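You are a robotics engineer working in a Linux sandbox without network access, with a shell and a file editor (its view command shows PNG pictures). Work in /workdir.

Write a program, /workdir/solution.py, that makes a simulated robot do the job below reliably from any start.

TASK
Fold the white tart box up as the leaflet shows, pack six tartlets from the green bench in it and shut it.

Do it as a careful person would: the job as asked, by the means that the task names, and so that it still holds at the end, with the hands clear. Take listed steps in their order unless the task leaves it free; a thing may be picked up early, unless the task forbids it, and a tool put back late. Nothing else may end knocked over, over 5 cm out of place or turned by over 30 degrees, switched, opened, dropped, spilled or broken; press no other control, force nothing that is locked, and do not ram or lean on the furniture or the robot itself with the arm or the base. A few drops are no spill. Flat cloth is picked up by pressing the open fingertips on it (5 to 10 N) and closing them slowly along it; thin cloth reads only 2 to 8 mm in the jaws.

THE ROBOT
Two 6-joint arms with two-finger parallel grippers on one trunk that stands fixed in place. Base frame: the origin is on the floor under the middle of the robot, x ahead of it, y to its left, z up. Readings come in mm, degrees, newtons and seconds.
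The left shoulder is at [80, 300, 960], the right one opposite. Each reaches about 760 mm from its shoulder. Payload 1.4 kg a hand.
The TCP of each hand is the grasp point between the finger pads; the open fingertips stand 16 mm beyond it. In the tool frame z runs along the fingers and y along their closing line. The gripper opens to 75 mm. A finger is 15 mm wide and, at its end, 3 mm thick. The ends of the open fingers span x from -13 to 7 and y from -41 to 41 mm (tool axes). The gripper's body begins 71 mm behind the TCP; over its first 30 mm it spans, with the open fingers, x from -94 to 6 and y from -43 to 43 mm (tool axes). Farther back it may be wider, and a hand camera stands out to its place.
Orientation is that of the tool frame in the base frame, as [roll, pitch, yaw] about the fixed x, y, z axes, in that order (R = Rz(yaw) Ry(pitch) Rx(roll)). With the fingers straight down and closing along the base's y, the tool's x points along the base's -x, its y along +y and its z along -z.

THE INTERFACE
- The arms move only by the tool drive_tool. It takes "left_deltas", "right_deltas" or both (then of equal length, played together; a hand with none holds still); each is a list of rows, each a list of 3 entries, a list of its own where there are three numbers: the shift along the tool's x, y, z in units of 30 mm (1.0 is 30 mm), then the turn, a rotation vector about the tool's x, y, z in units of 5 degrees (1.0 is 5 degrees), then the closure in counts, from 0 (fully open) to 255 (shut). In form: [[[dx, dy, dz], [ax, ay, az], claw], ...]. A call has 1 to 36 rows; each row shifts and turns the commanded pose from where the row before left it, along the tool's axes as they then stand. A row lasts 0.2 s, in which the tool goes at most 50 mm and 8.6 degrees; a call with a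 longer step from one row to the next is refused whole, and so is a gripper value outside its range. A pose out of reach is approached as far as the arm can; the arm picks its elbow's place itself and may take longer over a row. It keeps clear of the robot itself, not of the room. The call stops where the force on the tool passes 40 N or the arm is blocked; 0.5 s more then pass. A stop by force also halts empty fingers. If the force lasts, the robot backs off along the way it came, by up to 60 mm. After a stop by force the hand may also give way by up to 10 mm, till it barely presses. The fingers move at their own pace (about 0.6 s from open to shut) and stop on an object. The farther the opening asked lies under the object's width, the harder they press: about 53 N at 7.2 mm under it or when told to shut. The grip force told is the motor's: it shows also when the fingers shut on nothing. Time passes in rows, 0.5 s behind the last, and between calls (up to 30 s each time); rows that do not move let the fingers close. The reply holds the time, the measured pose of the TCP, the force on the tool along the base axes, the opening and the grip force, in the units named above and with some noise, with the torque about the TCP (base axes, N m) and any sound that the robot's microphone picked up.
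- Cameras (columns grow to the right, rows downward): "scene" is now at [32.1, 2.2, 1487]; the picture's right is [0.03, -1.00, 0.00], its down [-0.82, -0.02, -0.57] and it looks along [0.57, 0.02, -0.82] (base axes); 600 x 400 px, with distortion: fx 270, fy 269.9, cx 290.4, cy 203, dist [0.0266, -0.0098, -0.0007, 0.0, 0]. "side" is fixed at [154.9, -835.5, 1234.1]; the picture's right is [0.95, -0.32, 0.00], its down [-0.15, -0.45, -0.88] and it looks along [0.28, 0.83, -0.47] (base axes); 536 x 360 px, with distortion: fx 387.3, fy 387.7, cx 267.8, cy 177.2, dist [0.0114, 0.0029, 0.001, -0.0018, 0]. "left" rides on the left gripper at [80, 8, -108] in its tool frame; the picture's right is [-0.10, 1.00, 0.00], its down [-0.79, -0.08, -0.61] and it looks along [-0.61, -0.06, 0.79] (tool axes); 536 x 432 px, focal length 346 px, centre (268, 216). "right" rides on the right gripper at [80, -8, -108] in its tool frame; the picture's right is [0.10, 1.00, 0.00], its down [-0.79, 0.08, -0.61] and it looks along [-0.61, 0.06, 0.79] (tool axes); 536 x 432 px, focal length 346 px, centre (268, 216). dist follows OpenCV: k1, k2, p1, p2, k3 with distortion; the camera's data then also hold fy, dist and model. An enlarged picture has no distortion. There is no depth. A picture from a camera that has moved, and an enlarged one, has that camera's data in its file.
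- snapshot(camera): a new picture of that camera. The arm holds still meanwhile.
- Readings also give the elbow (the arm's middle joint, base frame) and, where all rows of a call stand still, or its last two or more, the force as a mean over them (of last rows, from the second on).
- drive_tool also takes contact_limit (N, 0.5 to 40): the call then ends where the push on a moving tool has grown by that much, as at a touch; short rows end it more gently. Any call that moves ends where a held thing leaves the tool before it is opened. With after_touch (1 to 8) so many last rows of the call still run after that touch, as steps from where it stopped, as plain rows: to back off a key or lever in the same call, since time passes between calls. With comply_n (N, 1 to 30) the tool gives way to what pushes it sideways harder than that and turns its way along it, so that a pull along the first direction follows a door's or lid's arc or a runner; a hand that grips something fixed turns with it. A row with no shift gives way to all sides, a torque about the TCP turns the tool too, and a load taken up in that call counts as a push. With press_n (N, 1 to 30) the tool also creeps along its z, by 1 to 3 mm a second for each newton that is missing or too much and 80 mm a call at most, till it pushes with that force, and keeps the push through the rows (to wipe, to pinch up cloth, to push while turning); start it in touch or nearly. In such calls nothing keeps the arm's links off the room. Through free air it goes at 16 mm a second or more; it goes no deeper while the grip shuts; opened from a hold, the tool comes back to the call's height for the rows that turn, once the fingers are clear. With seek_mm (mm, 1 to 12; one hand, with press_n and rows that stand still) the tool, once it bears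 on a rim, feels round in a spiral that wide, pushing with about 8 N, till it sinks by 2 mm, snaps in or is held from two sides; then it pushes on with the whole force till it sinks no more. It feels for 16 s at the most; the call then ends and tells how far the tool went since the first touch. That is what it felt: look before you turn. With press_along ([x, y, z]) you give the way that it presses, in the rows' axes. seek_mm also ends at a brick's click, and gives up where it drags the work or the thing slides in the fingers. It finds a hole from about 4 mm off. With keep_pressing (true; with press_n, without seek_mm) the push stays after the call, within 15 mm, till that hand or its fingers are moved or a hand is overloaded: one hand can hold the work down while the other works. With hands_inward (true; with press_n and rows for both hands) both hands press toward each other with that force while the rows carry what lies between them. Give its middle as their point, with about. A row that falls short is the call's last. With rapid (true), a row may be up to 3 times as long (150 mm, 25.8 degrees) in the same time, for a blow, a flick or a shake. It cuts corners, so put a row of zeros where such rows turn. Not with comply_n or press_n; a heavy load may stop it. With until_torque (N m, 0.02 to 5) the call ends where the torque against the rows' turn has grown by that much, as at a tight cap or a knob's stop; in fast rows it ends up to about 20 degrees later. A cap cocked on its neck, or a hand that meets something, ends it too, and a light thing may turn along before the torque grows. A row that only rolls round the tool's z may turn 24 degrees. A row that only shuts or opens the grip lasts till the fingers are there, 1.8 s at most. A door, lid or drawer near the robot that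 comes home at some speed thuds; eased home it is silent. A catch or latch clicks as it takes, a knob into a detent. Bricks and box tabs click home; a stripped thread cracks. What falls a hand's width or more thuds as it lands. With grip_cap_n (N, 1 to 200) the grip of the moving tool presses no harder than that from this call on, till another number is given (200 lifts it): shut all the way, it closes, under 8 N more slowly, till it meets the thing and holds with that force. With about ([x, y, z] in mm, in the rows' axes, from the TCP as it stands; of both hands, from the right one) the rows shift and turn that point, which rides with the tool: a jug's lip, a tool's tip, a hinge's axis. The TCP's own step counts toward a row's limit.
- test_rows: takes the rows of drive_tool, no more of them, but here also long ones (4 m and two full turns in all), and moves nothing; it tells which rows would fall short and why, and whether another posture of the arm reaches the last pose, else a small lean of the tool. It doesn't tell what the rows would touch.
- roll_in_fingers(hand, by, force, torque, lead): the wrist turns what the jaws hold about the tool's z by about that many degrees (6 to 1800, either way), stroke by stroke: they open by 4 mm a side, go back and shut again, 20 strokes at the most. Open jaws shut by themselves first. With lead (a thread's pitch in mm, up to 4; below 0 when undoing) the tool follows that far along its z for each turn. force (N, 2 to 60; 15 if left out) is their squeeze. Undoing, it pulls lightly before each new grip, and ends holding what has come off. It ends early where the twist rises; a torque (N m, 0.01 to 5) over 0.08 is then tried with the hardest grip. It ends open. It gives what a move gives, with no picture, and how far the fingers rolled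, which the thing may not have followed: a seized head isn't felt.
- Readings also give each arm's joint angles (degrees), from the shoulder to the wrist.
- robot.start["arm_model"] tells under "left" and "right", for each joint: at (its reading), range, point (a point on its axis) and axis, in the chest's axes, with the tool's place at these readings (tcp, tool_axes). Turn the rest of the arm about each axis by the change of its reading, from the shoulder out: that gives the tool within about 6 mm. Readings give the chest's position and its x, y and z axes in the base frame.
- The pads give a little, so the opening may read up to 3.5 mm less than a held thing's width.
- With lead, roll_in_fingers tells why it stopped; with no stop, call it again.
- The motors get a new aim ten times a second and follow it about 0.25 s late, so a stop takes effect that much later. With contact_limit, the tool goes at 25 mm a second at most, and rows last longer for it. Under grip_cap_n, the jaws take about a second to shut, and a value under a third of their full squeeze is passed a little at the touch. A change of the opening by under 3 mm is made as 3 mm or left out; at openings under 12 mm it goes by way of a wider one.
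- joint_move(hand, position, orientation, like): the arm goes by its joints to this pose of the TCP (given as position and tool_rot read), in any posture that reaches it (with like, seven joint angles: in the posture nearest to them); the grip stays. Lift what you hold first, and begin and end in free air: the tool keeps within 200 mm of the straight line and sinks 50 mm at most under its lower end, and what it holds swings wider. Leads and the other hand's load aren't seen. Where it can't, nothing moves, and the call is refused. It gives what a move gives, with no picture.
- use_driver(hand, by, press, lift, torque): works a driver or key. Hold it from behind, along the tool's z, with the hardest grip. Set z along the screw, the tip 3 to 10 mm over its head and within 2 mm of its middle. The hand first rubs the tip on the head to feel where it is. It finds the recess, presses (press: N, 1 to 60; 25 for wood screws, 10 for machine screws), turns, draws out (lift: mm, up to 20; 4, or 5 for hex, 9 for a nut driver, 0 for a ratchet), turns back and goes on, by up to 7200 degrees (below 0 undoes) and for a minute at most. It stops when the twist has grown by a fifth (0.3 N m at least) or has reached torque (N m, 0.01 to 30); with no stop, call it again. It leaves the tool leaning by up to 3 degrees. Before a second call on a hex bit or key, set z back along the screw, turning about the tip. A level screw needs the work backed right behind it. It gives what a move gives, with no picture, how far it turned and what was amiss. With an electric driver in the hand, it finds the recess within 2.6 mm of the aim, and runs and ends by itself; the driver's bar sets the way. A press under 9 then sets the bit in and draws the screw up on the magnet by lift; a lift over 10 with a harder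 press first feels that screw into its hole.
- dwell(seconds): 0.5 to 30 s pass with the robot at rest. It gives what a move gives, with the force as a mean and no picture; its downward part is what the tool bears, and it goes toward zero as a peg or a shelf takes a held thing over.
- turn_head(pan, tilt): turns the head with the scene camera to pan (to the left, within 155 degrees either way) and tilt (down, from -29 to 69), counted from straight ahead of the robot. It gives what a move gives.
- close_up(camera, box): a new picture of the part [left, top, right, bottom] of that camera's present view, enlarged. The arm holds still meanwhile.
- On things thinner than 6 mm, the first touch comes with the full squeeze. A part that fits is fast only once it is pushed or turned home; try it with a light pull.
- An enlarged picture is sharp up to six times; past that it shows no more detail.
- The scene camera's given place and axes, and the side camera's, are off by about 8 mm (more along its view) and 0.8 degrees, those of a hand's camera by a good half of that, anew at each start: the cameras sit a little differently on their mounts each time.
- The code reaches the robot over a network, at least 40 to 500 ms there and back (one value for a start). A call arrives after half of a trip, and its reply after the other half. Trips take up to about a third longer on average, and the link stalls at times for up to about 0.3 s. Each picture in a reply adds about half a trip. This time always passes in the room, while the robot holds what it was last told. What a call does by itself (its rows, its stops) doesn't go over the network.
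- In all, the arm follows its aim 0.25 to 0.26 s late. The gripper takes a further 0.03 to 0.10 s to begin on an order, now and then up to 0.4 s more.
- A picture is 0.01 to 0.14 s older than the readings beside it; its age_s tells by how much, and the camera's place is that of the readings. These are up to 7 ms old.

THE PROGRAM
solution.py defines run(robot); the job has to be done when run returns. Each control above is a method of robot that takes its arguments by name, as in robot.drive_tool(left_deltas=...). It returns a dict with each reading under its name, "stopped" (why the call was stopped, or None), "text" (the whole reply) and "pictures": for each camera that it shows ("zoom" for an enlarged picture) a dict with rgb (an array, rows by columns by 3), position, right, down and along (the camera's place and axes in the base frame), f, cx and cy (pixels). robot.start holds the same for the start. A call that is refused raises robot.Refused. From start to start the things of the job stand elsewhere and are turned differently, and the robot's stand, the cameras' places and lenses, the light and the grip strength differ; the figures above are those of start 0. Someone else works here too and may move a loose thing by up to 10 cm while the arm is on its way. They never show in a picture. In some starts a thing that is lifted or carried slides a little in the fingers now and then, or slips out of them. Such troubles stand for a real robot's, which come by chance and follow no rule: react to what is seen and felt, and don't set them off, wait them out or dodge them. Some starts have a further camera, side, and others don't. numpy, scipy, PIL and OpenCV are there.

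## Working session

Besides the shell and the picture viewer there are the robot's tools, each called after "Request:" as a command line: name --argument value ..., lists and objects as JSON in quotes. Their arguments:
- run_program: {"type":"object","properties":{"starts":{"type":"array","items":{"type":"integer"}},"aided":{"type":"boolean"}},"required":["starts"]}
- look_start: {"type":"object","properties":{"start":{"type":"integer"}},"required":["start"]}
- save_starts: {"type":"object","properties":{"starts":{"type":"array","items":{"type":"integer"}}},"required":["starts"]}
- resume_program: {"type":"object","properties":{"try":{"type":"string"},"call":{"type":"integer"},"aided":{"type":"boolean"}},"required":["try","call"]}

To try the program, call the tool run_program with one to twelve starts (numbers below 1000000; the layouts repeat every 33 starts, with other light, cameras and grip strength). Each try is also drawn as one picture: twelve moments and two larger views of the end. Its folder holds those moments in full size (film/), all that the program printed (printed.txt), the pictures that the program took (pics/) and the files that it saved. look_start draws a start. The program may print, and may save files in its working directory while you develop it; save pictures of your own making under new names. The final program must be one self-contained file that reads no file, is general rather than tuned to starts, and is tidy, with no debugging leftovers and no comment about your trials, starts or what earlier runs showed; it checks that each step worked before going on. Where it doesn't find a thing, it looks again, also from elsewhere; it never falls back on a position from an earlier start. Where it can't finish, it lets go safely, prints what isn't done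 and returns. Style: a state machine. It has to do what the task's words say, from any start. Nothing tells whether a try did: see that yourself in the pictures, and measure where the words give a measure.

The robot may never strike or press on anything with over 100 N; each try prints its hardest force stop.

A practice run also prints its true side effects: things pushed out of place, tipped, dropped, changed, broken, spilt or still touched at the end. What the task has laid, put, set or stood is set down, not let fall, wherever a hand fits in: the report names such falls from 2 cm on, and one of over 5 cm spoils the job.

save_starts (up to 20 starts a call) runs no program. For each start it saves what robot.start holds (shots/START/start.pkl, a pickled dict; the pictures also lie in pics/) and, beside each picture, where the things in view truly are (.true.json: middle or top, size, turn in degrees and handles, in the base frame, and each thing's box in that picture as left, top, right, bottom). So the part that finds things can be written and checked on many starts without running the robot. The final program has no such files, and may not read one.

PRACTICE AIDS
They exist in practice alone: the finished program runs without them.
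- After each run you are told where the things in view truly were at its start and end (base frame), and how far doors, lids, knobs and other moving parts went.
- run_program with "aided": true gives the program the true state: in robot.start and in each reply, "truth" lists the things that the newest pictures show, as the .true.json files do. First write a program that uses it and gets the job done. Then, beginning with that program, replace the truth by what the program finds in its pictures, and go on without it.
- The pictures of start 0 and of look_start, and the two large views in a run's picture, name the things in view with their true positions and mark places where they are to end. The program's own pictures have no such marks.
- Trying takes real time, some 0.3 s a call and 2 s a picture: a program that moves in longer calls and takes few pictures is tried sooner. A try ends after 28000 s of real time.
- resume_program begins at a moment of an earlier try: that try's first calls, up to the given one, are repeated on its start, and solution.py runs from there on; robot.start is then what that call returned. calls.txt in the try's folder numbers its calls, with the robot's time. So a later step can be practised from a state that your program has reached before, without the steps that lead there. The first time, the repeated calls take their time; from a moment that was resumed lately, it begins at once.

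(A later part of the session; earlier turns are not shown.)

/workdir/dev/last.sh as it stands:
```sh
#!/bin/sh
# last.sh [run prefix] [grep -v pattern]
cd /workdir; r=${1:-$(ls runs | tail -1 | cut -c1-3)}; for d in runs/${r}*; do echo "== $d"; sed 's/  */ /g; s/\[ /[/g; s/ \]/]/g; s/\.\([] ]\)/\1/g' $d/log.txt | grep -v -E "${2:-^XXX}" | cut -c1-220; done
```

Request:
run_program --starts '[0,1,2,5,7,9,10,11]' --aided true

```text
start 0: the program ran to its end; ended at 1895 s after 1002 calls; force stops 0; side effects: none; picture: runs/095_start0/film.png
truly, at the start (base frame, mm): white tart box middle [441.0, -94.0, 751.0], turned 165.0 degrees; tartlet middle [388.0, 171.0, 760.0], turned -89.0 degrees; white tart box inside top [441.0, -96.0, 753.0], turned 165.0 degrees; tartlet middle [389.0, 295.0, 760.0], turned -41.0 degrees; tartlet middle [580.0, 150.0, 760.0], turned 87.0 degrees; tartlet middle [463.0, 152.0, 760.0], turned -25.0 degrees; tartlet middle [619.0, 256.0, 760.0], turned 123.0 degrees; tartlet middle [482.0, 294.0, 760.0], turned 22.0 degrees; white tart box right side middle [317.0, -60.0, 751.0], turned to 0.0 degrees (shut 90.0, open 0.0); white tart box right back ear middle [290.0, -160.0, 751.0], turned to 0.0 degrees (shut 90.0, open 0.0); white tart box right front ear middle [345.0, 41.0, 751.0], turned to -0.0 degrees (shut 90.0, open 0.0); white tart box back wall middle [414.0, -194.0, 751.0], turned to -0.0 degrees (shut 90.0, open 0.0); white tart box right lid wing middle [273.0, -261.0, 751.0], turned to 0.0 degrees (shut 90.0, open 0.0); white tart box front wall middle [468.0, 6.0, 751.0], turned to -0.0 degrees (shut 90.0, open 0.0); white tart box wall top middle [476.0, 33.0, 751.0], turned to -0.0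 degrees (shut 90.0, open 0.0); white tart box inner wall middle [483.0, 59.0, 751.0], turned to -0.0 degrees (shut 90.0, open 0.0)
truly, at the end (base frame, mm): white tart box middle [409.0, -153.0, 751.0], turned 171.0 degrees; tartlet middle [471.0, -133.0, 763.0], turned -144.0 degrees; white tart box inside top [408.0, -155.0, 753.0], turned 171.0 degrees; tartlet middle [357.0, -110.0, 763.0], turned -62.0 degrees; tartlet middle [346.0, -170.0, 763.0], turned -59.0 degrees; tartlet middle [464.0, -192.0, 763.0], turned 81.0 degrees; tartlet middle [412.0, -121.0, 763.0], turned 20.0 degrees; tartlet middle [400.0, -184.0, 763.0], turned 37.0 degrees; forked post middle [370.0, -680.0, 793.0], turned -90.0 degrees; white tart box right back ear middle [321.0, -216.0, 776.0], turned to 89.4 degrees (shut 90.0, open 0.0); forked post middle [370.0, -750.0, 793.0], turned -90.0 degrees; white tart box back wall middle [396.0, -232.0, 776.0], turned to 87.4 degrees (shut 90.0, open 0.0); apple ring middle [473.0, -656.0, 760.0], turned -90.0 degrees; white tart box left back ear middle [473.0, -240.0, 776.0], turned to 89.4 degrees (shut 90.0, open 0.0); white tart box right lid wing middle [309.0, -142.0, 781.0], turned to 88.8 degrees (shut 90.0, open 0.0); white tart box lid middle [408.0, -160.0, 800.0], turned to 92.8 degrees (shut 90.0, open 0.0)
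truly, parts that move: white tart box right side turns from 90 (shut) to 0 (open) degrees: 0 at the start, 0 to 142.1 on the way, 90 at the end; white tart box right back ear turns from 90 (shut) to 0 (open) degrees: 0 at the start, -12.9 to 154.2 on the way, 89.4 at the end; white tart box right front ear turns from 90 (shut) to 0 (open) degrees: -0 at the start, -12.6 to 148.1 on the way, 89.6 at the end; white tart box back wall turns from 90 (shut) to 0 (open) degrees: -0 at the start, -1 to 90.6 on the way, 87.4 at the end; white tart box right lid wing turns from 90 (shut) to 0 (open) degrees: 0 at the start, -0.2 to 153.6 on the way, 88.8 at the end; white tart box front wall turns from 90 (shut) to 0 (open) degrees: -0 at the start, -3.1 to 90.7 on the way, 89.6 at the end; white tart box wall top turns from 90 (shut) to 0 (open) degrees: -0 at the start, -0.1 to 81.6 on the way, 75.9 at the end; white tart box inner wall turns from 90 (shut) to 0 (open) degrees: -0 at the start, -0 to 125.3 on the way, 103 at the end
Setback in shutting the box: stopped in row 2 (left hand): the held thing left the tool; the commanded pose is now the measured one
The box is folded, packed and shut.

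start 1: the program ran to its end; ended at 1543 s after 760 calls; force stops 0; side effects: none; picture: runs/095_start1/film.png
truly, at the start (base frame, mm): white tart box middle [448.0, -202.0, 751.0], turned 150.0 degrees; tartlet middle [623.0, 151.0, 760.0], turned 139.0 degrees; white tart box inside top [447.0, -204.0, 753.0], turned 150.0 degrees; tartlet middle [371.0, 73.0, 760.0], turned -89.0 degrees; tartlet middle [561.0, 40.0, 760.0], turned 91.0 degrees; tartlet middle [385.0, 154.0, 760.0], turned -71.0 degrees; tartlet middle [484.0, 44.0, 760.0], turned -24.0 degrees; tartlet middle [474.0, 154.0, 760.0], turned 26.0 degrees; white tart box right side middle [336.0, -138.0, 751.0], turned to 0.0 degrees (shut 90.0, open 0.0); white tart box right back ear middle [285.0, -228.0, 751.0], turned to 0.0 degrees (shut 90.0, open 0.0); white tart box right front ear middle [388.0, -47.0, 751.0], turned to -0.0 degrees (shut 90.0, open 0.0); white tart box back wall middle [396.0, -292.0, 751.0], turned to -0.0 degrees (shut 90.0, open 0.0); white tart box right lid wing middle [243.0, -322.0, 751.0], turned to 0.0 degrees (shut 90.0, open 0.0); white tart box front wall middle [499.0, -112.0, 751.0], turned to -0.0 degrees (shut 90.0, open 0.0); white tart box wall top middle [513.0, -88.0, 751.0], turned to -0.0 degrees (shut 90.0, open 0.0); white tart box inner wall middle [526.0, -64.0, 751.0], turned to -0.0 degrees (shut 90.0, open 0.0)
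truly, at the end (base frame, mm): white tart box middle [403.0, -141.0, 751.0], turned -171.0 degrees; tartlet middle [353.0, -179.0, 763.0], turned 2.0 degrees; white tart box inside top [403.0, -142.0, 753.0], turned -171.0 degrees; tartlet middle [401.0, -113.0, 763.0], turned 141.0 degrees; tartlet middle [465.0, -162.0, 763.0], turned -55.0 degrees; tartlet middle [459.0, -111.0, 763.0], turned 161.0 degrees; tartlet middle [345.0, -124.0, 763.0], turned -27.0 degrees; tartlet middle [410.0, -174.0, 763.0], turned 61.0 degrees; white tart box right lid wing middle [325.0, -282.0, 847.0], turned to 91.5 degrees (shut 90.0, open 0.0); white tart box lid flap middle [426.0, -287.0, 923.0], turned to 67.0 degrees (shut 90.0, open 0.0); white tart box lid middle [425.0, -284.0, 839.0], turned to 55.7 degrees (shut 90.0, open 0.0); white tart box right back ear middle [339.0, -228.0, 776.0], turned to 88.9 degrees (shut 90.0, open 0.0); blue cooling block middle [325.0, 745.0, 785.0], turned 0.0 degrees; forked post middle [370.0, -780.0, 793.0], turned -90.0 degrees; white tart box back wall middle [419.0, -242.0, 760.0], turned to 19.0 degrees (shut 90.0, open 0.0); white tart box left lid wing middle [520.0, -251.0, 847.0], turned to 92.0 degrees (shut 90.0, open 0.0)
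truly, parts that move: white tart box right side turns from 90 (shut) to 0 (open) degrees: 0 at the start, 0 to 133.6 on the way, 89.7 at the end; white tart box right back ear turns from 90 (shut) to 0 (open) degrees: 0 at the start, -0.2 to 155 on the way, 88.9 at the end; white tart box right front ear turns from 90 (shut) to 0 (open) degrees: -0 at the start, -0 to 150.1 on the way, 89.6 at the end; white tart box back wall turns from 90 (shut) to 0 (open) degrees: -0 at the start, -0.6 to 90.6 on the way, 19 at the end; white tart box right lid wing turns from 90 (shut) to 0 (open) degrees: 0 at the start, -0.2 to 155.5 on the way, 91.5 at the end; white tart box front wall turns from 90 (shut) to 0 (open) degrees: -0 at the start, -0.2 to 90.7 on the way, 89.6 at the end; white tart box wall top turns from 90 (shut) to 0 (open) degrees: -0 at the start, -0.1 to 81.4 on the way, 76.3 at the end; white tart box inner wall turns from 90 (shut) to 0 (open) degrees: -0 at the start, -0 to 126.2 on the way, 102.7 at the end
Setback in folding the far side: stopped in row 8 (right hand): the held thing left the tool; the commanded pose is now the measured one
Setback in shutting the box: stopped in row 2 (left hand): the held thing left the tool; the commanded pose is now the measured one
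Setback in shutting the box: the box cannot be made out
Setback in shutting the box: the box cannot be made out
Setback in shutting the box: the box cannot be made out
Setback in shutting the box: the box cannot be made out

start 2: the program ran to its end; ended at 999 s after 560 calls; force stops 0; side effects: tart box is still touched; tart box front is still touched; tart box inner is still touched; picture: runs/095_start2/film.png
truly, at the start (base frame, mm): white tart box middle [498.0, -97.0, 751.0], turned 155.0 degrees; tartlet middle [509.0, 169.0, 760.0], turned 8.0 degrees; white tart box inside top [498.0, -98.0, 753.0], turned 155.0 degrees; tartlet middle [633.0, 124.0, 760.0], turned 95.0 degrees; tartlet middle [434.0, 290.0, 760.0], turned -71.0 degrees; tartlet middle [429.0, 132.0, 760.0], turned -114.0 degrees; tartlet middle [674.0, 217.0, 760.0], turned 90.0 degrees; tartlet middle [524.0, 272.0, 760.0], turned 36.0 degrees; white tart box right side middle [382.0, -43.0, 751.0], turned to 0.0 degrees (shut 90.0, open 0.0); white tart box right back ear middle [338.0, -137.0, 751.0], turned to 0.0 degrees (shut 90.0, open 0.0); white tart box right front ear middle [426.0, 52.0, 751.0], turned to -0.0 degrees (shut 90.0, open 0.0); white tart box right lid wing middle [305.0, -234.0, 751.0], turned to 0.0 degrees (shut 90.0, open 0.0); white tart box back wall middle [455.0, -191.0, 751.0], turned to -0.0 degrees (shut 90.0, open 0.0); white tart box front wall middle [542.0, -3.0, 751.0], turned to -0.0 degrees (shut 90.0, open 0.0); white tart box wall top middle [554.0, 23.0, 751.0], turned to -0.0 degrees (shut 90.0, open 0.0); white tart box lid middle [413.0, -280.0, 751.0], turned to -0.0 degrees (shut 90.0, open 0.0)
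truly, at the end (base frame, mm): white tart box middle [410.0, -174.0, 751.0], turned 171.0 degrees; tartlet middle [509.0, 169.0, 760.0], turned 8.0 degrees; white tart box inside top [410.0, -176.0, 753.0], turned 171.0 degrees; tartlet middle [633.0, 124.0, 760.0], turned 95.0 degrees; tartlet middle [434.0, 290.0, 760.0], turned -71.0 degrees; tartlet middle [429.0, 132.0, 760.0], turned -114.0 degrees; tartlet middle [674.0, 217.0, 760.0], turned 90.0 degrees; tartlet middle [524.0, 272.0, 760.0], turned 36.0 degrees; white tart box left side middle [513.0, -190.0, 776.0], turned to 89.0 degrees (shut 90.0, open 0.0); white tart box right front ear middle [348.0, -88.0, 777.0], turned to 90.5 degrees (shut 90.0, open 0.0); white tart box wall top middle [422.0, -100.0, 801.0], turned to 81.6 degrees (shut 90.0, open 0.0); white tart box inner wall middle [420.0, -109.0, 778.0], turned to 82.1 degrees (shut 90.0, open 0.0); white tart box front wall middle [422.0, -96.0, 776.0], turned to 90.5 degrees (shut 90.0, open 0.0); white tart box left front ear middle [496.0, -111.0, 777.0], turned to 90.1 degrees (shut 90.0, open 0.0); white tart box right side middle [307.0, -157.0, 776.0], turned to 88.9 degrees (shut 90.0, open 0.0); white tart box left back ear middle [500.0, -293.0, 776.0], turned to -6.6 degrees (shut 90.0, open 0.0)
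truly, parts that move: white tart box right side turns from 90 (shut) to 0 (open) degrees: 0 at the start, 0 to 138.5 on the way, 88.9 at the end; white tart box right back ear turns from 90 (shut) to 0 (open) degrees: 0 at the start, -5.9 to 0 on the way, -0.8 at the end; white tart box right front ear turns from 90 (shut) to 0 (open) degrees: -0 at the start, -5.8 to 149.2 on the way, 90.5 at the end; white tart box right lid wing turns from 90 (shut) to 0 (open) degrees: 0 at the start, 0 to 0 on the way, -0 at the end; white tart box back wall turns from 90 (shut) to 0 (open) degrees: -0 at the start, -1.1 to 0.1 on the way, 0 at the end; white tart box front wall turns from 90 (shut) to 0 (open) degrees: -0 at the start, -3.3 to 91.1 on the way, 90.5 at the end; white tart box wall top turns from 90 (shut) to 0 (open) degrees: -0 at the start, -0.1 to 95.4 on the way, 81.6 at the end; white tart box lid turns from 90 (shut) to 0 (open) degrees: -0 at the start, -0 to 0.2 on the way, 0 at the end
Setback in folding the near side: the jaws did not close on the near side
Setback in locking the front wall: the jaws did not close on the rolled wall
Setback in locking the front wall: the jaws did not close on the rolled wall
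Setback in locking the front wall: stopped in row 2 (left hand): the arm was blocked (hand on something outside); the commanded pose is now the measured one
Setback in locking the front wall: stopped in row 2 (left hand): the arm was blocked (hand on something outside); the commanded pose is now the measured one
Setback in locking the front wall: the jaws did not close on the rolled wall

start 5: the program ran to its end; ended at 1262 s after 806 calls; force stops 0; side effects: tart box is still touched; tart box inner is still touched; picture: runs/095_start5/film.png
truly, at the start (base frame, mm): white tart box middle [403.0, -221.0, 751.0], turned -167.0 degrees; tartlet middle [299.0, 14.0, 760.0], turned -63.0 degrees; white tart box inside top [404.0, -222.0, 753.0], turned -167.0 degrees; tartlet middle [409.0, 150.0, 760.0], turned 35.0 degrees; tartlet middle [420.0, 21.0, 760.0], turned -13.0 degrees; tartlet middle [513.0, 25.0, 760.0], turned 80.0 degrees; tartlet middle [320.0, 112.0, 760.0], turned -67.0 degrees; tartlet middle [596.0, 35.0, 760.0], turned 140.0 degrees; white tart box front wall middle [381.0, -119.0, 751.0], turned to -0.0 degrees (shut 90.0, open 0.0); white tart box wall top middle [374.0, -92.0, 751.0], turned to -0.0 degrees (shut 90.0, open 0.0); white tart box right front ear middle [255.0, -146.0, 751.0], turned to -0.0 degrees (shut 90.0, open 0.0); white tart box right side middle [278.0, -249.0, 751.0], turned to 0.0 degrees (shut 90.0, open 0.0); white tart box inner wall middle [369.0, -65.0, 751.0], turned to -0.0 degrees (shut 90.0, open 0.0); white tart box back wall middle [426.0, -322.0, 751.0], turned to -0.0 degrees (shut 90.0, open 0.0); white tart box left front ear middle [506.0, -90.0, 751.0], turned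 to -0.0 degrees (shut 90.0, open 0.0); white tart box left side middle [529.0, -192.0, 751.0], turned to 0.0 degrees (shut 90.0, open 0.0)
truly, at the end (base frame, mm): white tart box middle [372.0, -181.0, 751.0], turned 171.0 degrees; tartlet middle [446.0, 229.0, 760.0], turned 157.0 degrees; white tart box inside top [372.0, -182.0, 753.0], turned 171.0 degrees; tartlet middle [464.0, 87.0, 760.0], turned -27.0 degrees; tartlet middle [504.0, 174.0, 760.0], turned 9.0 degrees; tartlet middle [487.0, 300.0, 760.0], turned -11.0 degrees; tartlet middle [320.0, 112.0, 760.0], turned -67.0 degrees; tartlet middle [409.0, 150.0, 760.0], turned 35.0 degrees; white tart box left side middle [474.0, -197.0, 776.0], turned to 90.8 degrees (shut 90.0, open 0.0); white tart box inner wall middle [383.0, -115.0, 799.0], turned to 51.6 degrees (shut 90.0, open 0.0); white tart box right front ear middle [311.0, -96.0, 775.0], turned to 94.2 degrees (shut 90.0, open 0.0); white tart box wall top middle [387.0, -89.0, 800.0], turned to 66.4 degrees (shut 90.0, open 0.0); white tart box front wall middle [386.0, -94.0, 775.0], turned to 70.1 degrees (shut 90.0, open 0.0); white tart box left front ear middle [458.0, -117.0, 776.0], turned to 88.8 degrees (shut 90.0, open 0.0); white tart box left back ear middle [460.0, -300.0, 776.0], turned to -6.0 degrees (shut 90.0, open 0.0); white tart box right side middle [270.0, -164.0, 776.0], turned to 91.6 degrees (shut 90.0, open 0.0)
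truly, parts that move: white tart box front wall turns from 90 (shut) to 0 (open) degrees: -0 at the start, -1.4 to 90.5 on the way, 70.1 at the end; white tart box wall top turns from 90 (shut) to 0 (open) degrees: -0 at the start, -0.1 to 95.9 on the way, 66.4 at the end; white tart box right front ear turns from 90 (shut) to 0 (open) degrees: -0 at the start, -12.2 to 149.8 on the way, 94.2 at the end; white tart box right side turns from 90 (shut) to 0 (open) degrees: 0 at the start, 0 to 141.9 on the way, 91.6 at the end; white tart box inner wall turns from 90 (shut) to 0 (open) degrees: -0 at the start, -1.1 to 92.4 on the way, 51.6 at the end; white tart box back wall turns from 90 (shut) to 0 (open) degrees: -0 at the start, -0.8 to 0.4 on the way, 0 at the end; white tart box left front ear turns from 90 (shut) to 0 (open) degrees: -0 at the start, -32.2 to 148.8 on the way, 88.8 at the end; white tart box left side turns from 90 (shut) to 0 (open) degrees: 0 at the start, 0 to 149.1 on the way, 90.8 at the end
Setback in locking the front wall: the jaws did not close on the rolled wall
Setback in locking the front wall: the jaws did not close on the rolled wall
Setback in locking the front wall: the jaws did not close on the rolled wall
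Setback in locking the front wall: the jaws did not close on the rolled wall
Setback in locking the front wall: the jaws did not close on the rolled wall
Setback in locking the front wall: the jaws did not close on the rolled wall

start 7: the program ran to its end; ended at 1428 s after 669 calls; force stops 0; side effects: none; picture: runs/095_start7/film.png
truly, at the start (base frame, mm): white tart box middle [451.0, -178.0, 751.0], turned 173.0 degrees; tartlet middle [392.0, 79.0, 760.0], turned -86.0 degrees; white tart box inside top [451.0, -179.0, 753.0], turned 173.0 degrees; tartlet middle [586.0, 162.0, 760.0], turned 109.0 degrees; tartlet middle [479.0, 58.0, 760.0], turned -22.0 degrees; tartlet middle [635.0, 66.0, 760.0], turned 97.0 degrees; tartlet middle [481.0, 143.0, 760.0], turned 34.0 degrees; tartlet middle [392.0, 176.0, 760.0], turned -58.0 degrees; white tart box right front ear middle [337.0, -57.0, 751.0], turned to -0.0 degrees (shut 90.0, open 0.0); white tart box right side middle [324.0, -161.0, 751.0], turned to 0.0 degrees (shut 90.0, open 0.0); white tart box front wall middle [464.0, -75.0, 751.0], turned to -0.0 degrees (shut 90.0, open 0.0); white tart box wall top middle [468.0, -47.0, 751.0], turned to -0.0 degrees (shut 90.0, open 0.0); white tart box right back ear middle [311.0, -264.0, 751.0], turned to 0.0 degrees (shut 90.0, open 0.0); white tart box inner wall middle [472.0, -20.0, 751.0], turned to -0.0 degrees (shut 90.0, open 0.0); white tart box back wall middle [438.0, -280.0, 751.0], turned to -0.0 degrees (shut 90.0, open 0.0); white tart box right lid wing middle [308.0, -366.0, 751.0], turned to 0.0 degrees (shut 90.0, open 0.0)
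truly, at the end (base frame, mm): white tart box middle [401.0, -150.0, 751.0], turned 174.0 degrees; tartlet middle [351.0, -117.0, 763.0], turned 96.0 degrees; white tart box inside top [401.0, -151.0, 753.0], turned 174.0 degrees; tartlet middle [460.0, -132.0, 763.0], turned -61.0 degrees; tartlet middle [455.0, -188.0, 763.0], turned 160.0 degrees; tartlet middle [342.0, -170.0, 763.0], turned -45.0 degrees; tartlet middle [411.0, -123.0, 763.0], turned 123.0 degrees; tartlet middle [402.0, -183.0, 763.0], turned 10.0 degrees; blue cooling block middle [325.0, 745.0, 785.0], turned 0.0 degrees; white tart box right back ear middle [317.0, -217.0, 776.0], turned to 89.5 degrees (shut 90.0, open 0.0); white tart box back wall middle [393.0, -230.0, 776.0], turned to 87.4 degrees (shut 90.0, open 0.0); forked post middle [370.0, -780.0, 793.0], turned -90.0 degrees; white tart box left back ear middle [469.0, -234.0, 776.0], turned to 89.5 degrees (shut 90.0, open 0.0); white tart box right lid wing middle [302.0, -143.0, 782.0], turned to 91.4 degrees (shut 90.0, open 0.0); white tart box right side middle [297.0, -138.0, 776.0], turned to 89.1 degrees (shut 90.0, open 0.0); white tart box lid middle [400.0, -157.0, 801.0], turned to 92.1 degrees (shut 90.0, open 0.0)
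truly, parts that move: white tart box right front ear turns from 90 (shut) to 0 (open) degrees: -0 at the start, -4.2 to 148.8 on the way, 89.6 at the end; white tart box right side turns from 90 (shut) to 0 (open) degrees: 0 at the start, 0 to 137.4 on the way, 89.1 at the end; white tart box front wall turns from 90 (shut) to 0 (open) degrees: -0 at the start, -2.9 to 91.3 on the way, 89.6 at the end; white tart box wall top turns from 90 (shut) to 0 (open) degrees: -0 at the start, -0.1 to 84 on the way, 77.5 at the end; white tart box right back ear turns from 90 (shut) to 0 (open) degrees: 0 at the start, -4.3 to 154.2 on the way, 89.5 at the end; white tart box inner wall turns from 90 (shut) to 0 (open) degrees: -0 at the start, -0 to 125.2 on the way, 101.5 at the end; white tart box back wall turns from 90 (shut) to 0 (open) degrees: -0 at the start, -1.3 to 90.6 on the way, 87.4 at the end; white tart box right lid wing turns from 90 (shut) to 0 (open) degrees: 0 at the start, -0.3 to 155.1 on the way, 91.4 at the end
Setback in folding the flap: the jaws did not close on the wall
The box is folded, packed and shut.

start 9: the program ran to its end; ended at 1170 s after 713 calls; force stops 0; side effects: none; picture: runs/095_start9/film.png
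truly, at the start (base frame, mm): white tart box middle [452.0, -283.0, 751.0], turned -173.0 degrees; tartlet middle [382.0, 63.0, 760.0], turned -44.0 degrees; white tart box inside top [452.0, -285.0, 753.0], turned -173.0 degrees; tartlet middle [598.0, -58.0, 760.0], turned 65.0 degrees; tartlet middle [479.0, -25.0, 760.0], turned 4.0 degrees; tartlet middle [388.0, -32.0, 760.0], turned -104.0 degrees; tartlet middle [485.0, 54.0, 760.0], turned 42.0 degrees; tartlet middle [569.0, 34.0, 760.0], turned 137.0 degrees; white tart box right front ear middle [312.0, -194.0, 751.0], turned to -0.0 degrees (shut 90.0, open 0.0); white tart box right side middle [324.0, -298.0, 751.0], turned to 0.0 degrees (shut 90.0, open 0.0); white tart box front wall middle [440.0, -180.0, 751.0], turned to -0.0 degrees (shut 90.0, open 0.0); white tart box right back ear middle [336.0, -401.0, 751.0], turned to 0.0 degrees (shut 90.0, open 0.0); white tart box wall top middle [437.0, -152.0, 751.0], turned to -0.0 degrees (shut 90.0, open 0.0); white tart box inner wall middle [434.0, -125.0, 751.0], turned to -0.0 degrees (shut 90.0, open 0.0); white tart box back wall middle [464.0, -386.0, 751.0], turned to -0.0 degrees (shut 90.0, open 0.0); white tart box right lid wing middle [358.0, -501.0, 751.0], turned to 0.0 degrees (shut 90.0, open 0.0)
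truly, at the end (base frame, mm): white tart box middle [364.0, -209.0, 752.0], turned 172.0 degrees; tartlet middle [427.0, 154.0, 760.0], turned 146.0 degrees; white tart box inside top [364.0, -211.0, 753.0], turned 172.0 degrees; tartlet middle [447.0, 246.0, 760.0], turned 34.0 degrees; tartlet middle [342.0, 137.0, 760.0], turned -109.0 degrees; tartlet middle [382.0, 63.0, 760.0], turned -44.0 degrees; tartlet middle [485.0, 54.0, 760.0], turned 42.0 degrees; tartlet middle [598.0, -58.0, 760.0], turned 65.0 degrees; white tart box left side middle [469.0, -224.0, 776.0], turned to 85.7 degrees (shut 90.0, open 0.0); white tart box right front ear middle [296.0, -121.0, 781.0], turned to 86.6 degrees (shut 90.0, open 0.0); white tart box inner wall middle [376.0, -123.0, 809.0], turned to 43.1 degrees (shut 90.0, open 0.0); white tart box left back ear middle [456.0, -327.0, 776.0], turned to -4.9 degrees (shut 90.0, open 0.0); white tart box left front ear middle [451.0, -144.0, 778.0], turned to 87.4 degrees (shut 90.0, open 0.0); white tart box wall top middle [379.0, -102.0, 793.0], turned to 54.8 degrees (shut 90.0, open 0.0); white tart box right side middle [256.0, -193.0, 776.0], turned to 79.1 degrees (shut 90.0, open 0.0); white tart box front wall middle [377.0, -116.0, 771.0], turned to 51.8 degrees (shut 90.0, open 0.0)
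truly, parts that move: white tart box right front ear turns from 90 (shut) to 0 (open) degrees: -0 at the start, -0.1 to 149.2 on the way, 86.6 at the end; white tart box right side turns from 90 (shut) to 0 (open) degrees: 0 at the start, 0 to 132.9 on the way, 79.1 at the end; white tart box front wall turns from 90 (shut) to 0 (open) degrees: -0 at the start, -0.3 to 90.6 on the way, 51.8 at the end; white tart box right back ear turns from 90 (shut) to 0 (open) degrees: 0 at the start, 0 to 0 on the way, 0 at the end; white tart box wall top turns from 90 (shut) to 0 (open) degrees: -0 at the start, -0.1 to 95.7 on the way, 54.8 at the end; white tart box inner wall turns from 90 (shut) to 0 (open) degrees: -0 at the start, -0 to 76.2 on the way, 43.1 at the end; white tart box back wall turns from 90 (shut) to 0 (open) degrees: -0 at the start, -0.6 to 0.2 on the way, 0 at the end; white tart box right lid wing turns from 90 (shut) to 0 (open) degrees: 0 at the start, 0 to 0 on the way, 0 at the end
Setback in locking the front wall: the jaws did not close on the rolled wall
Setback in locking the front wall: the jaws did not close on the rolled wall
Setback in locking the front wall: the jaws did not close on the rolled wall
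Setback in locking the front wall: the jaws did not close on the rolled wall
Setback in locking the front wall: the jaws did not close on the rolled wall
Not done: locking the front wall; folding the far back ear; folding the near back ear; folding the back wall; folding the wings; folding the flap; packing the six tartlets; shutting the box

start 10: the program ran to its end; ended at 1196 s after 664 calls; force stops 0; side effects: none; picture: runs/095_start10/film.png
truly, at the start (base frame, mm): white tart box middle [375.0, -112.0, 751.0], turned -169.0 degrees; tartlet middle [541.0, 260.0, 760.0], turned 131.0 degrees; white tart box inside top [376.0, -114.0, 753.0], turned -169.0 degrees; tartlet middle [318.0, 173.0, 760.0], turned -93.0 degrees; tartlet middle [553.0, 175.0, 760.0], turned 94.0 degrees; tartlet middle [387.0, 250.0, 760.0], turned 16.0 degrees; tartlet middle [390.0, 175.0, 760.0], turned -10.0 degrees; tartlet middle [304.0, 290.0, 760.0], turned -63.0 degrees; white tart box right front ear middle [230.0, -33.0, 751.0], turned to -0.0 degrees (shut 90.0, open 0.0); white tart box front wall middle [356.0, -10.0, 751.0], turned to -0.0 degrees (shut 90.0, open 0.0); white tart box wall top middle [351.0, 17.0, 751.0], turned to -0.0 degrees (shut 90.0, open 0.0); white tart box inner wall middle [346.0, 44.0, 751.0], turned to -0.0 degrees (shut 90.0, open 0.0); white tart box right side middle [249.0, -136.0, 751.0], turned to 0.0 degrees (shut 90.0, open 0.0); white tart box left front ear middle [482.0, 15.0, 751.0], turned to -0.0 degrees (shut 90.0, open 0.0); white tart box right back ear middle [269.0, -237.0, 751.0], turned to 0.0 degrees (shut 90.0, open 0.0); white tart box back wall middle [395.0, -214.0, 751.0],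 turned to -0.0 degrees (shut 90.0, open 0.0)
truly, at the end (base frame, mm): white tart box middle [375.0, -195.0, 751.0], turned 171.0 degrees; tartlet middle [541.0, 260.0, 760.0], turned 131.0 degrees; white tart box inside top [374.0, -197.0, 753.0], turned 171.0 degrees; tartlet middle [318.0, 173.0, 760.0], turned -93.0 degrees; tartlet middle [553.0, 175.0, 760.0], turned 94.0 degrees; tartlet middle [387.0, 250.0, 760.0], turned 16.0 degrees; tartlet middle [390.0, 175.0, 760.0], turned -10.0 degrees; tartlet middle [304.0, 290.0, 760.0], turned -63.0 degrees; white tart box right side middle [272.0, -179.0, 776.0], turned to 91.1 degrees (shut 90.0, open 0.0); white tart box right front ear middle [313.0, -109.0, 775.0], turned to 89.6 degrees (shut 90.0, open 0.0); white tart box right back ear middle [287.0, -259.0, 775.0], turned to 88.5 degrees (shut 90.0, open 0.0); white tart box wall top middle [387.0, -120.0, 801.0], turned to 89.0 degrees (shut 90.0, open 0.0); white tart box inner wall middle [386.0, -124.0, 777.0], turned to 90.2 degrees (shut 90.0, open 0.0); white tart box front wall middle [387.0, -117.0, 776.0], turned to 89.4 degrees (shut 90.0, open 0.0); white tart box back wall middle [358.0, -296.0, 759.0], turned to 18.6 degrees (shut 90.0, open 0.0); white tart box left front ear middle [461.0, -132.0, 776.0], turned to 89.6 degrees (shut 90.0, open 0.0)
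truly, parts that move: white tart box right front ear turns from 90 (shut) to 0 (open) degrees: -0 at the start, -11 to 149.7 on the way, 89.6 at the end; white tart box front wall turns from 90 (shut) to 0 (open) degrees: -0 at the start, -1.1 to 90.9 on the way, 89.4 at the end; white tart box wall top turns from 90 (shut) to 0 (open) degrees: -0 at the start, -0.1 to 97.1 on the way, 89 at the end; white tart box inner wall turns from 90 (shut) to 0 (open) degrees: -0 at the start, -0.2 to 111.4 on the way, 90.2 at the end; white tart box right side turns from 90 (shut) to 0 (open) degrees: 0 at the start, 0 to 141.3 on the way, 91.1 at the end; white tart box left front ear turns from 90 (shut) to 0 (open) degrees: -0 at the start, -27.8 to 149.4 on the way, 89.6 at the end; white tart box right back ear turns from 90 (shut) to 0 (open) degrees: 0 at the start, -11.2 to 154.3 on the way, 88.5 at the end; white tart box back wall turns from 90 (shut) to 0 (open) degrees: -0 at the start, -0.6 to 55.8 on the way, 18.6 at the end
Setback in locking the front wall: the jaws did not close on the rolled wall
Setback in locking the front wall: the jaws did not close on the rolled wall
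Setback in locking the front wall: the jaws did not close on the rolled wall
Setback in locking the front wall: stopped in row 2 (left hand): the arm was blocked (hand on something outside); the commanded pose is now the measured one
Setback in locking the front wall: the jaws did not close on the rolled wall
Setback in folding the back wall: a row fell short

start 11: the program ran to its end; ended at 2192 s after 909 calls; force stops 2, the hardest at 40 N; side effects: tartlet was dropped, not set down; tartlet was let fall 6 cm into its place; picture: runs/095_start11/film.png
truly, at the start (base frame, mm): white tart box middle [450.0, -313.0, 751.0], turned -172.0 degrees; tartlet middle [486.0, -63.0, 760.0], turned 9.0 degrees; white tart box inside top [450.0, -315.0, 753.0], turned -172.0 degrees; tartlet middle [562.0, 69.0, 760.0], turned 85.0 degrees; tartlet middle [466.0, 38.0, 760.0], turned 14.0 degrees; tartlet middle [371.0, 61.0, 760.0], turned -33.0 degrees; tartlet middle [584.0, -56.0, 760.0], turned 99.0 degrees; tartlet middle [402.0, -58.0, 760.0], turned -98.0 degrees; white tart box right front ear middle [308.0, -227.0, 751.0], turned to -0.0 degrees (shut 90.0, open 0.0); white tart box right side middle [322.0, -331.0, 751.0], turned to 0.0 degrees (shut 90.0, open 0.0); white tart box front wall middle [435.0, -210.0, 751.0], turned to -0.0 degrees (shut 90.0, open 0.0); white tart box wall top middle [432.0, -183.0, 751.0], turned to -0.0 degrees (shut 90.0, open 0.0); white tart box inner wall middle [428.0, -156.0, 751.0], turned to -0.0 degrees (shut 90.0, open 0.0); white tart box right back ear middle [337.0, -433.0, 751.0], turned to 0.0 degrees (shut 90.0, open 0.0); white tart box back wall middle [464.0, -416.0, 751.0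], turned to -0.0 degrees (shut 90.0, open 0.0); white tart box left front ear middle [563.0, -191.0, 751.0], turned to -0.0 degrees (shut 90.0, open 0.0)
truly, at the end (base frame, mm): white tart box middle [418.0, -130.0, 751.0], turned 175.0 degrees; tartlet middle [480.0, -113.0, 763.0], turned 20.0 degrees; white tart box inside top [418.0, -132.0, 753.0], turned 175.0 degrees; tartlet middle [431.0, -98.0, 763.0], turned 133.0 degrees; tartlet middle [365.0, -100.0, 763.0], turned 178.0 degrees; tartlet middle [421.0, -164.0, 763.0], turned -10.0 degrees; tartlet middle [477.0, -170.0, 763.0], turned 44.0 degrees; tartlet middle [361.0, -155.0, 763.0], turned 11.0 degrees; blue cooling block middle [325.0, 645.0, 785.0], turned 0.0 degrees; white tart box right lid wing middle [311.0, -224.0, 859.0], turned to 88.6 degrees (shut 90.0, open 0.0); white tart box lid flap middle [410.0, -238.0, 943.0], turned to 49.3 degrees (shut 90.0, open 0.0); white tart box lid middle [409.0, -250.0, 855.0], turned to 51.1 degrees (shut 90.0, open 0.0); white tart box right back ear middle [336.0, -199.0, 776.0], turned to 92.4 degrees (shut 90.0, open 0.0); white carrier base middle [120.0, 750.0, 805.0], turned 0.0 degrees; white tart box back wall middle [410.0, -229.0, 766.0], turned to 37.2 degrees (shut 90.0, open 0.0); white tart box left lid wing middle [509.0, -240.0, 859.0], turned to 91.2 degrees (shut 90.0, open 0.0)
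truly, parts that move: white tart box right front ear turns from 90 (shut) to 0 (open) degrees: -0 at the start, -3.8 to 149.7 on the way, 89.6 at the end; white tart box right side turns from 90 (shut) to 0 (open) degrees: 0 at the start, 0 to 137.2 on the way, 90.4 at the end; white tart box front wall turns from 90 (shut) to 0 (open) degrees: -0 at the start, -2.4 to 90.9 on the way, 89.7 at the end; white tart box wall top turns from 90 (shut) to 0 (open) degrees: -0 at the start, -0.1 to 80.3 on the way, 74.2 at the end; white tart box inner wall turns from 90 (shut) to 0 (open) degrees: -0 at the start, -0.1 to 125.6 on the way, 104.6 at the end; white tart box right back ear turns from 90 (shut) to 0 (open) degrees: 0 at the start, -4 to 154.4 on the way, 92.4 at the end; white tart box back wall turns from 90 (shut) to 0 (open) degrees: -0 at the start, -0.2 to 90.6 on the way, 37.2 at the end; white tart box left front ear turns from 90 (shut) to 0 (open) degrees: -0 at the start, -27.8 to 145.1 on the way, 89.6 at the end
Setback in folding the near side: stopped in row 1 (right hand): the force on the tool passed its limit at 40 N (the readings are from after the stop); the commanded pose is now the measured one
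Setback in folding the far side: stopped in row 11 (right hand): the force on the tool passed its limit at 40 N (the readings are from after the stop); the commanded pose is now the measured one
Setback in packing the six tartlets: stopped in row 27 (left hand): the held thing left the tool; the commanded pose is now the measured one
Setback in packing the six tartlets: the jaws did not close on the tartlet
Setback in shutting the box: the box cannot be made out
Setback in shutting the box: the box cannot be made out
```

```bash
cd /workdir; cat /tmp/dry_all.txt; for n in 2 9; do dev/last.sh 095_start$n | awk '/@.* folding the near front ear/{p=1} p' | head -60; done
```

```text
0 298 22s rows 3736 brought 2 r24 l8 l24 l16b r0 l24 l24b r0 ok
1 274 50s rows 3841 brought 3 l0b l24b r0 l8 l24 l24 l24 l31b r0 ok
2 338 51s rows 3985 brought 2 r24 l8 l24 l31b r0 l24 l38b r0 ok
4 338 101s rows 3565 brought 5 r0 l16 l24 l0b r24 l38b r0 [('packing the six tartlets', 'no hand can bring another tartlet to the box', ['pack', 'pack_next'])]
3 214 125s rows 4020 brought 3 l0b l0b r0b r0 r0 r24 l24 l24 r38b r0 ok
6 266 50s rows 3695 brought 3 r24 l24 l24 l0b r0 l24 l0b r0 ok
5 210 67s rows 3985 brought 3 l0b l0b l0b r0 r24 r24 l24 l24 l31b r0 ok
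7 230 43s rows 3596 brought 2 r0 r24 l24 l24 l24 l38b r0 ok
8 274 40s rows 3591 brought 3 l8 l24 l24 l0b r0 l24 l24 ok
10 202 29s rows 3695 brought 3 r24 l8 l24 l0b r0 l24 l0b r0 ok
9 298 46s rows 3946 brought 3 l24b l0b l0b r0 r24 l24 l24 l24 r31b r0 ok
12 250 42s rows 3894 brought 5 l24b r0 r0 r24 l24 l16 l24b r0 ok
11 286 80s rows 4172 brought 3 l0b l38b l0b l24b r0 r24 l24 l24b r0 l24 l0b r0 ok
13 314 46s rows 3757 brought 3 r0 l24 l24 l0b r24 l24 l43b r0 ok
14 202 33s rows 3582 brought 4 r0 r0 r24 l16 l16 l24 ok
15 246 36s rows 3487 brought 3 r0 r0 r24 l24 l24 l24 ok
17 246 37s rows 3610 brought 3 r0 r24 l8 l24 l24 l0b r0 ok
16 190 67s rows 4080 brought 3 l0b l0b l0b l16b r0 r0 r24 l16 l24 l0b r0 ok
19 354 28s rows 1087 brought 3 l24b l0b l43b [('folding the far front ear', 'there is no clear way for the hand', ['fold_front_ear', 'fold_ear', 'approach'])]
18 246 68s rows 4088 brought 3 l24b l0b l0b r16 r0 l16 l38b r24 l24 l0b r0 ok
@263 folding the near front ear t=520/500
prise wall top 0.5 (0, 15, 1) 55
 conf265 0.35 [402 -217] 180 e [0 0 -0] 
 > held r tips [2 -182 -6] [2 -126 -3] err [2 -6 -1] F [2 -0 24] w 55.7 g 11 box[412 -206] y181 t0 iw=-0
 > tilted r tips [3 -137 12] [3 -128 0] err [4 6 -15] F [-3 -2 12] w 14.8 g 0 box[412 -209] y181 t0 iw=-0
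 look278 0.41 [400 -216] 180 e [0 1 -1] iw=1(-0)
prise wall top 0.5 (0, 15, 1) 55
 conf281 0.35 [400 -216] 181 e [0 1 -0] 
 > held r tips [8 -182 -6] [7 -125 -4] err [6 -5 -1] F [0 -0 24] w 56.8 g 9 box[410 -205] y181 t0 iw=-0
 > tilted r tips [7 -158 36] [7 -132 1] err [6 -5 -3] F [-1 -4 16] w 42.9 g 9 box[410 -208] y181 t0 iw=42
 look295 0.41 [400 -215] 180 e [-0 -0 0] iw=16(16)
@296 folding the inner wall t=584/557
roll 21
 conf298 0.40 [400 -215] 180 e [0 -0 0] 
 > hold r tips [-126 4 7] [-52 3 -2] err [1 4 -3] F [-0 2 18] w 74.2 g 0 box[410 -209] y181 t0 
 look304 0.38 [400 -215] 180 e [-0 -0 0] 
 > up l tips [45 -104 47] [45 -86 74] err [-3 -0 5] F [5 -8 4] w 32.2 g 0 box[410 -209] y181 t0 fw=76 wt=10 iw=23
 > roll l tips [41 -86 39] [42 -54 72] err [-4 3 8] F [5 -10 5] w 46.4 g 0 box[410 -210] y182 t0 fw=91 wt=17 iw=36
 > roll l tips [39 -79 38] [40 -39 62] err [-6 8 10] F [6 -11 6] w 46.4 g 0 box[410 -210] y182 t0 fw=91 wt=37 iw=40
 > roll l tips [40 -83 37] [40 -38 48] err [-6 7 6] F [3 -4 6] w 46.7 g 2 box[410 -210] y182 t0 fw=90 wt=51 iw=46
 > roll l tips [40 -89 28] [40 -48 28] err [-6 1 -3] F [6 -10 3] w 41.2 g 1 box[410 -210] y182 t0 fw=87 wt=74 iw=58
 !! stopped in row 3 (left hand): the held thing left the tool; the commanded pose is now the measured one
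 !! stopped in row 3 (left hand): the held thing left the tool; the commanded pose is now the measured one
 > pinch l tips [38 -80 32] [38 -65 32] err [-7 3 1] F [-7 12 -3] w 14.8 g 48 box[410 -210] y182 t0 fw=90 wt=91 iw=69
SETBACK the jaws did not close on the rolled wall ['roll_front:1523', 'check_pinch:1168'] box[410 -210] y182 t0 fw=90 wt=91 iw=69
 look343 0.40 [399 -216] 180 e [-0 1 -0] fw=53(52) wt=26(53) iw=73(40)
bring [404 -215] -169.0
 conf346 0.37 [399 -216] 180 e [0 0 -0] wt=26(53) iw=73(40)
 > pinch r tips [-107 1 36] err [-2 0 5] F [-2 -2 6] w 2.0 g 50 box[408 -210] y181 t0 
 ~moved [10 -8] drive_tool ['roll_front:1494', 'ready:1259', 'carry:1226']
 look356 0.41 [402 -221] 191 e [-0 3 0] fw=49(44) wt=25(53) iw=74(40)
bring [404 -200] 172.0
 conf359 0.39 [402 -222] 191 e [-0 2 0] wt=26(53) iw=74(40)
 > pinch r tips [-106 -1 34] err [1 0 2] F [5 1 5] w 2.3 g 50 box[410 -217] y192 t0 
 ~moved [4 17] drive_tool ['roll_front:1494', 'ready:1259', 'carry:1226']
 look369 0.39 [402 -204] 174 e [-0 1 -0] wt=24(53) iw=72(40)
roll 21
 conf372 0.36 [402 -205] 174 e [0 -0 -0] wt=24(53) iw=72(40)
 > hold r tips [-126 4 8] [-51 3 -1] err [2 4 -3] F [5 1 19] w 75.1 g 0 box[412 -199] y175 t0 
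 look378 0.35 [402 -204] 174 e [0 1 -0] wt=24(53) iw=72(40)
 > up l tips [43 -99 54] [45 -80 83] err [-3 6 12] F [6 -6 5] w 33.9 g 0 box[412 -199] y175 t0 fw=48 wt=54 iw=40
 > roll l tips [39 -72 53] [41 -42 87] err [-7 14 21] F [1 -2 1] w 45.2 g 0 box[412 -199] y175 t0 fw=69 wt=68 iw=44
 > roll l tips [38 -74 50] [39 -34 75] err [-8 13 21] F [7 -6 9] w 47.8 g 0 box[412 -199] y175 t0 fw=68 wt=71 iw=45
 > roll l tips [38 -77 47] [39 -34 58] err [-8 11 15] F [7 -5 18] w 44.4 g 0 box[412 -199] y175 t0 fw=67 wt=71 iw=45
 > roll l tips [39 -76 47] [39 -35 49] err [-8 13 16] F [2 1 21] w 41.2 g 0 box[412 -199] y175 t0 fw=67 wt=71 iw=45
 > pinch l tips [38 -69 51] err [-9 5 19] F [-5 9 4] w 0.0 g 38 box[412 -199] y175 t0 fw=66 wt=71 iw=46
SETBACK the jaws did not close on the rolled wall ['roll_front:1523', 'check_pinch:1168'] box[412 -199] y175 t0 fw=66 wt=71 iw=46
 look420 0.40 [401 -204] 174 e [-0 0 -0] fw=53(52) wt=33(54) iw=66(40)
bring [404 -215] -169.0
 conf423 0.36 [402 -204] 174 e [-0 0 0] wt=33(54) iw=66(40)
 > pinch r tips [-106 -1 33] err [-1 -1 1] F [1 -0 5] w 2.0 g 50 box[410 -199] y175 t0 
 ~moved [3 -14] drive_tool ['roll_front:1494', 'ready:1259', 'carry:1226']
 look433 0.42 [403 -217] 190 e [0 1 -0] wt=33(53) iw=66(40)
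roll 24
 conf436 0.42 [403 -217] 190 e [1 1 -0] wt=34(53) iw=67(40)
 > hold r tips [-128 4 9] [-53 4 -1] err [1 3 -2] F [3 -1 19] w 75.1 g 0 box[413 -212] y191 t0 
 look442 0.40 [403 -217] 190 e [0 1 -0] wt=34(53) iw=67(40)
 > up l tips [43 -97 55] [44 -79 83] err [-2 7 13] F [2 -7 4] w 33.6 g 0 box[413 -212] y191 t0 fw=52 wt=53 iw=40
 > roll l tips [40 -70 55] [41 -40 90] err [-6 16 24] F [3 -7 5] w 45.8 g 0 box[413 -212] y191 t0 fw=68 wt=63 iw=43
 > roll l tips [39 -68 50] [39 -29 74] err [-7 18 21] F [4 -8 5] w 45.8 g 0 box[413 -212] y191 t0 fw=70 wt=70 iw=46
@291 folding the near front ear t=557/544
prise wall top 0.3 (0, 15, 1) 55
 conf293 0.29 [386 -213] 179 e [1 -1 0] 
 > held r tips [6 -180 -2] [5 -119 0] err [4 -4 3] F [4 3 28] w 60.4 g 11 box[380 -207] y179 t0 iw=0
 > tilted r tips [6 -152 42] [6 -125 3] err [4 -6 -1] F [0 -3 17] w 48.0 g 12 box[380 -207] y179 t0 iw=28
 look306 0.41 [386 -211] 179 e [0 -1 0] wt=1(11) iw=17(8)
@307 folding the inner wall t=589/576
roll 30
 conf309 0.39 [386 -211] 179 e [0 -2 0] wt=1(11) iw=17(8)
 > hold r tips [-125 2 9] [-51 3 -0] err [3 2 -1] F [0 -1 19] w 74.2 g 0 box[380 -212] y179 t0 
 look315 0.38 [386 -211] 179 e [0 -2 0] wt=1(11) iw=17(8)
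 > up l tips [46 -101 50] [47 -82 78] err [-1 2 8] F [2 -7 4] w 33.6 g 0 box[380 -213] y179 t0 fw=74 wt=21 iw=15
 > roll l tips [48 -81 41] [48 -50 74] err [-0 6 10] F [0 -5 -2] w 45.6 g 0 box[381 -214] y179 t0 fw=91 wt=30 iw=21
 > roll l tips [47 -78 37] [47 -39 61] err [-1 8 8] F [4 -11 5] w 45.6 g 0 box[381 -214] y179 t0 fw=91 wt=45 iw=34
 > roll l tips [47 -79 37] [47 -35 48] err [-1 9 5] F [3 -6 5] w 45.8 g 2 box[381 -214] y179 t0 fw=90 wt=62 iw=34
 > roll l tips [47 -83 34] [47 -39 36] err [-1 7 3] F [3 -9 4] w 43.2 g 1 box[381 -214] y179 t0 fw=90 wt=68 iw=49
 !! stopped in row 3 (left hand): the held thing left the tool; the commanded pose is now the measured one
 !! stopped in row 2 (left hand): the held thing left the tool; the commanded pose is now the measured one
 > pinch l tips [44 -78 37] [43 -64 37] err [-5 3 5] F [-3 12 0] w 13.6 g 52 box[381 -214] y179 t0 fw=90 wt=94 iw=65
@349 squeezed t=648/649
 > press r tips [-81 -80 49] err [4 2 -6] F [0 1 21] w 0.0 g 40 box[381 -218] y180 t1 fw=89 wt=90 iw=72
 > pressed r tips [-75 -79 42] err [9 2 -12] F [-1 -0 27] w 0.0 g 40 box[380 -216] y179 t0 fw=89 wt=90 iw=72
 > eased l tips [44 -78 37] [44 -64 37] err [-4 5 6] F [-3 5 -2] w 13.6 g 10 box[380 -216] y179 t0 fw=89 wt=90 iw=72
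 > pressed r tips [-75 -79 42] err [9 2 -12] F [-1 -0 28] w 0.0 g 40 box[380 -216] y179 t0 fw=89 wt=90 iw=72
 > eased l tips [44 -78 35] [44 -65 35] err [-3 4 27] F [2 -1 13] w 12.8 g 52 box[380 -216] y179 t0 fw=89 wt=90 iw=72
 > pressed r tips [-75 -79 42] err [9 2 -12] F [-0 1 28] w 0.0 g 40 box[380 -216] y179 t0 fw=89 wt=90 iw=72
 > eased l tips [43 -78 34] [43 -65 35] err [-4 4 27] F [4 -6 13] w 13.6 g 10 box[380 -216] y179 t0 fw=89 wt=90 iw=72
 > pressed r tips [-75 -79 42] err [9 2 -12] F [0 1 28] w 0.0 g 40 box[380 -216] y179 t0 fw=89 wt=89 iw=73
 > eased l tips [43 -78 34] [43 -65 35] err [-4 4 27] F [5 -8 12] w 12.8 g 52 box[380 -216] y179 t0 fw=89 wt=89 iw=73
 > pressed r tips [-75 -78 42] err [9 2 -12] F [-0 1 27] w 0.0 g 40 box[380 -216] y179 t0 fw=89 wt=90 iw=72
 > eased l tips [43 -78 34] [43 -65 35] err [-4 4 27] F [3 -6 11] w 13.6 g 10 box[380 -216] y179 t0 fw=89 wt=90 iw=72
 > pressed r tips [-75 -78 42] err [9 3 -12] F [-0 2 27] w 0.0 g 40 box[380 -216] y179 t0 fw=89 wt=89 iw=73
 > eased l tips [43 -78 34] [43 -65 35] err [-4 4 27] F [1 -1 14] w 12.8 g 52 box[380 -216] y179 t0 fw=89 wt=89 iw=73
 > pressed r tips [-75 -80 42] err [8 2 -12] F [-2 -0 28] w 0.0 g 40 box[381 -217] y179 t0 fw=89 wt=90 iw=72
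 > eased l tips [44 -79 34] [44 -65 34] err [-4 4 27] F [4 -2 13] w 13.8 g 10 box[381 -217] y179 t0 fw=89 wt=90 iw=72
 > pressed r tips [-75 -79 42] err [8 2 -12] F [-2 -0 28] w 0.0 g 40 box[381 -217] y179 t0 fw=89 wt=89 iw=74
 > eased l tips [44 -79 34] [44 -66 34] err [-4 5 27] F [7 -9 11] w 12.8 g 52 box[381 -217] y179 t0 fw=89 wt=89 iw=74
 look406 0.40 [386 -207] 179 e [0 -1 1] fw=53(52) wt=32(55) iw=75(43) ffe=83(87)
roll 30
 conf409 0.38 [386 -207] 179 e [0 -1 1] wt=32(55) iw=75(43) ffe=83(87)
 > hold r tips [-125 0 9] [-51 1 -0] err [3 1 -1] F [5 0 17] w 74.4 g 0 box[380 -208] y178 t0 
 look415 0.36 [386 -207] 179 e [0 -1 1] wt=32(55) iw=75(43) ffe=83(87)
 > up l tips [45 -95 53] [45 -77 81] err [-3 6 11] F [3 -8 3] w 33.8 g 0 box[380 -208] y178 t0 fw=54 wt=56 iw=43
 > roll l tips [41 -72 56] [43 -41 90] err [-5 13 24] F [1 -3 -0] w 45.6 g 0 box[381 -208] y179 t0 fw=70 wt=61 iw=43
 > roll l tips [41 -61 52] [42 -23 77] err [-6 23 23] F [5 -7 8] w 45.6 g 0 box[381 -208] y179 t0 fw=83 wt=61 iw=43
 > roll l tips [42 -74 48] [42 -31 59] err [-5 12 16] F [6 -6 19] w 45.2 g 0 box[381 -208] y179 t0 fw=69 wt=73 iw=44
 > roll l tips [42 -73 47] [42 -31 49] err [-6 14 17] F [6 -4 20] w 42.0 g 0 box[381 -208] y178 t0 fw=69 wt=73 iw=44
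 > pinch l tips [40 -69 51] err [-8 3 20] F [-3 7 2] w 0.0 g 39 box[381 -208] y178 t0 fw=68 wt=72 iw=45
SETBACK the jaws did not close on the rolled wall ['roll_front:1523', 'check_pinch:1168'] box[381 -208] y178 t0 fw=68 wt=72 iw=45
 look458 0.41 [387 -208] 179 e [-0 -1 -0] fw=53(52) wt=33(55) iw=74(43) ffe=83(87)
bring [368 -215] 180.0
 conf461 0.36 [387 -208] 179 e [-0 -1 -0] wt=32(55) iw=74(43) ffe=83(87)
 > pinch r tips [-105 -1 32] err [-1 -0 1] F [-2 -1 6] w 2.0 g 52 box[382 -209] y178 t0 
 ~moved [-16 -4] drive_tool ['roll_front:1494', 'ready:1259', 'carry:1226']
 look471 0.39 [372 -212] 180 e [0 -1 1] wt=32(55) iw=74(43) ffe=83(87)
roll 24
 conf474 0.36 [372 -212] 180 e [0 -2 1] wt=32(55) iw=74(43) ffe=83(87)
 > hold r tips [-125 3 10] [-51 3 1] err [2 2 -1] F [1 1 19] w 74.4 g 0 box[366 -213] y179 t0 
 look480 0.35 [372 -212] 180 e [0 -1 1] wt=32(55) iw=74(43) ffe=83(87)
 > up l tips [46 -96 51] [47 -78 79] err [-1 5 9] F [4 -7 5] w 33.8 g 0 box[366 -213] y179 t0 fw=59 wt=55 iw=43
```

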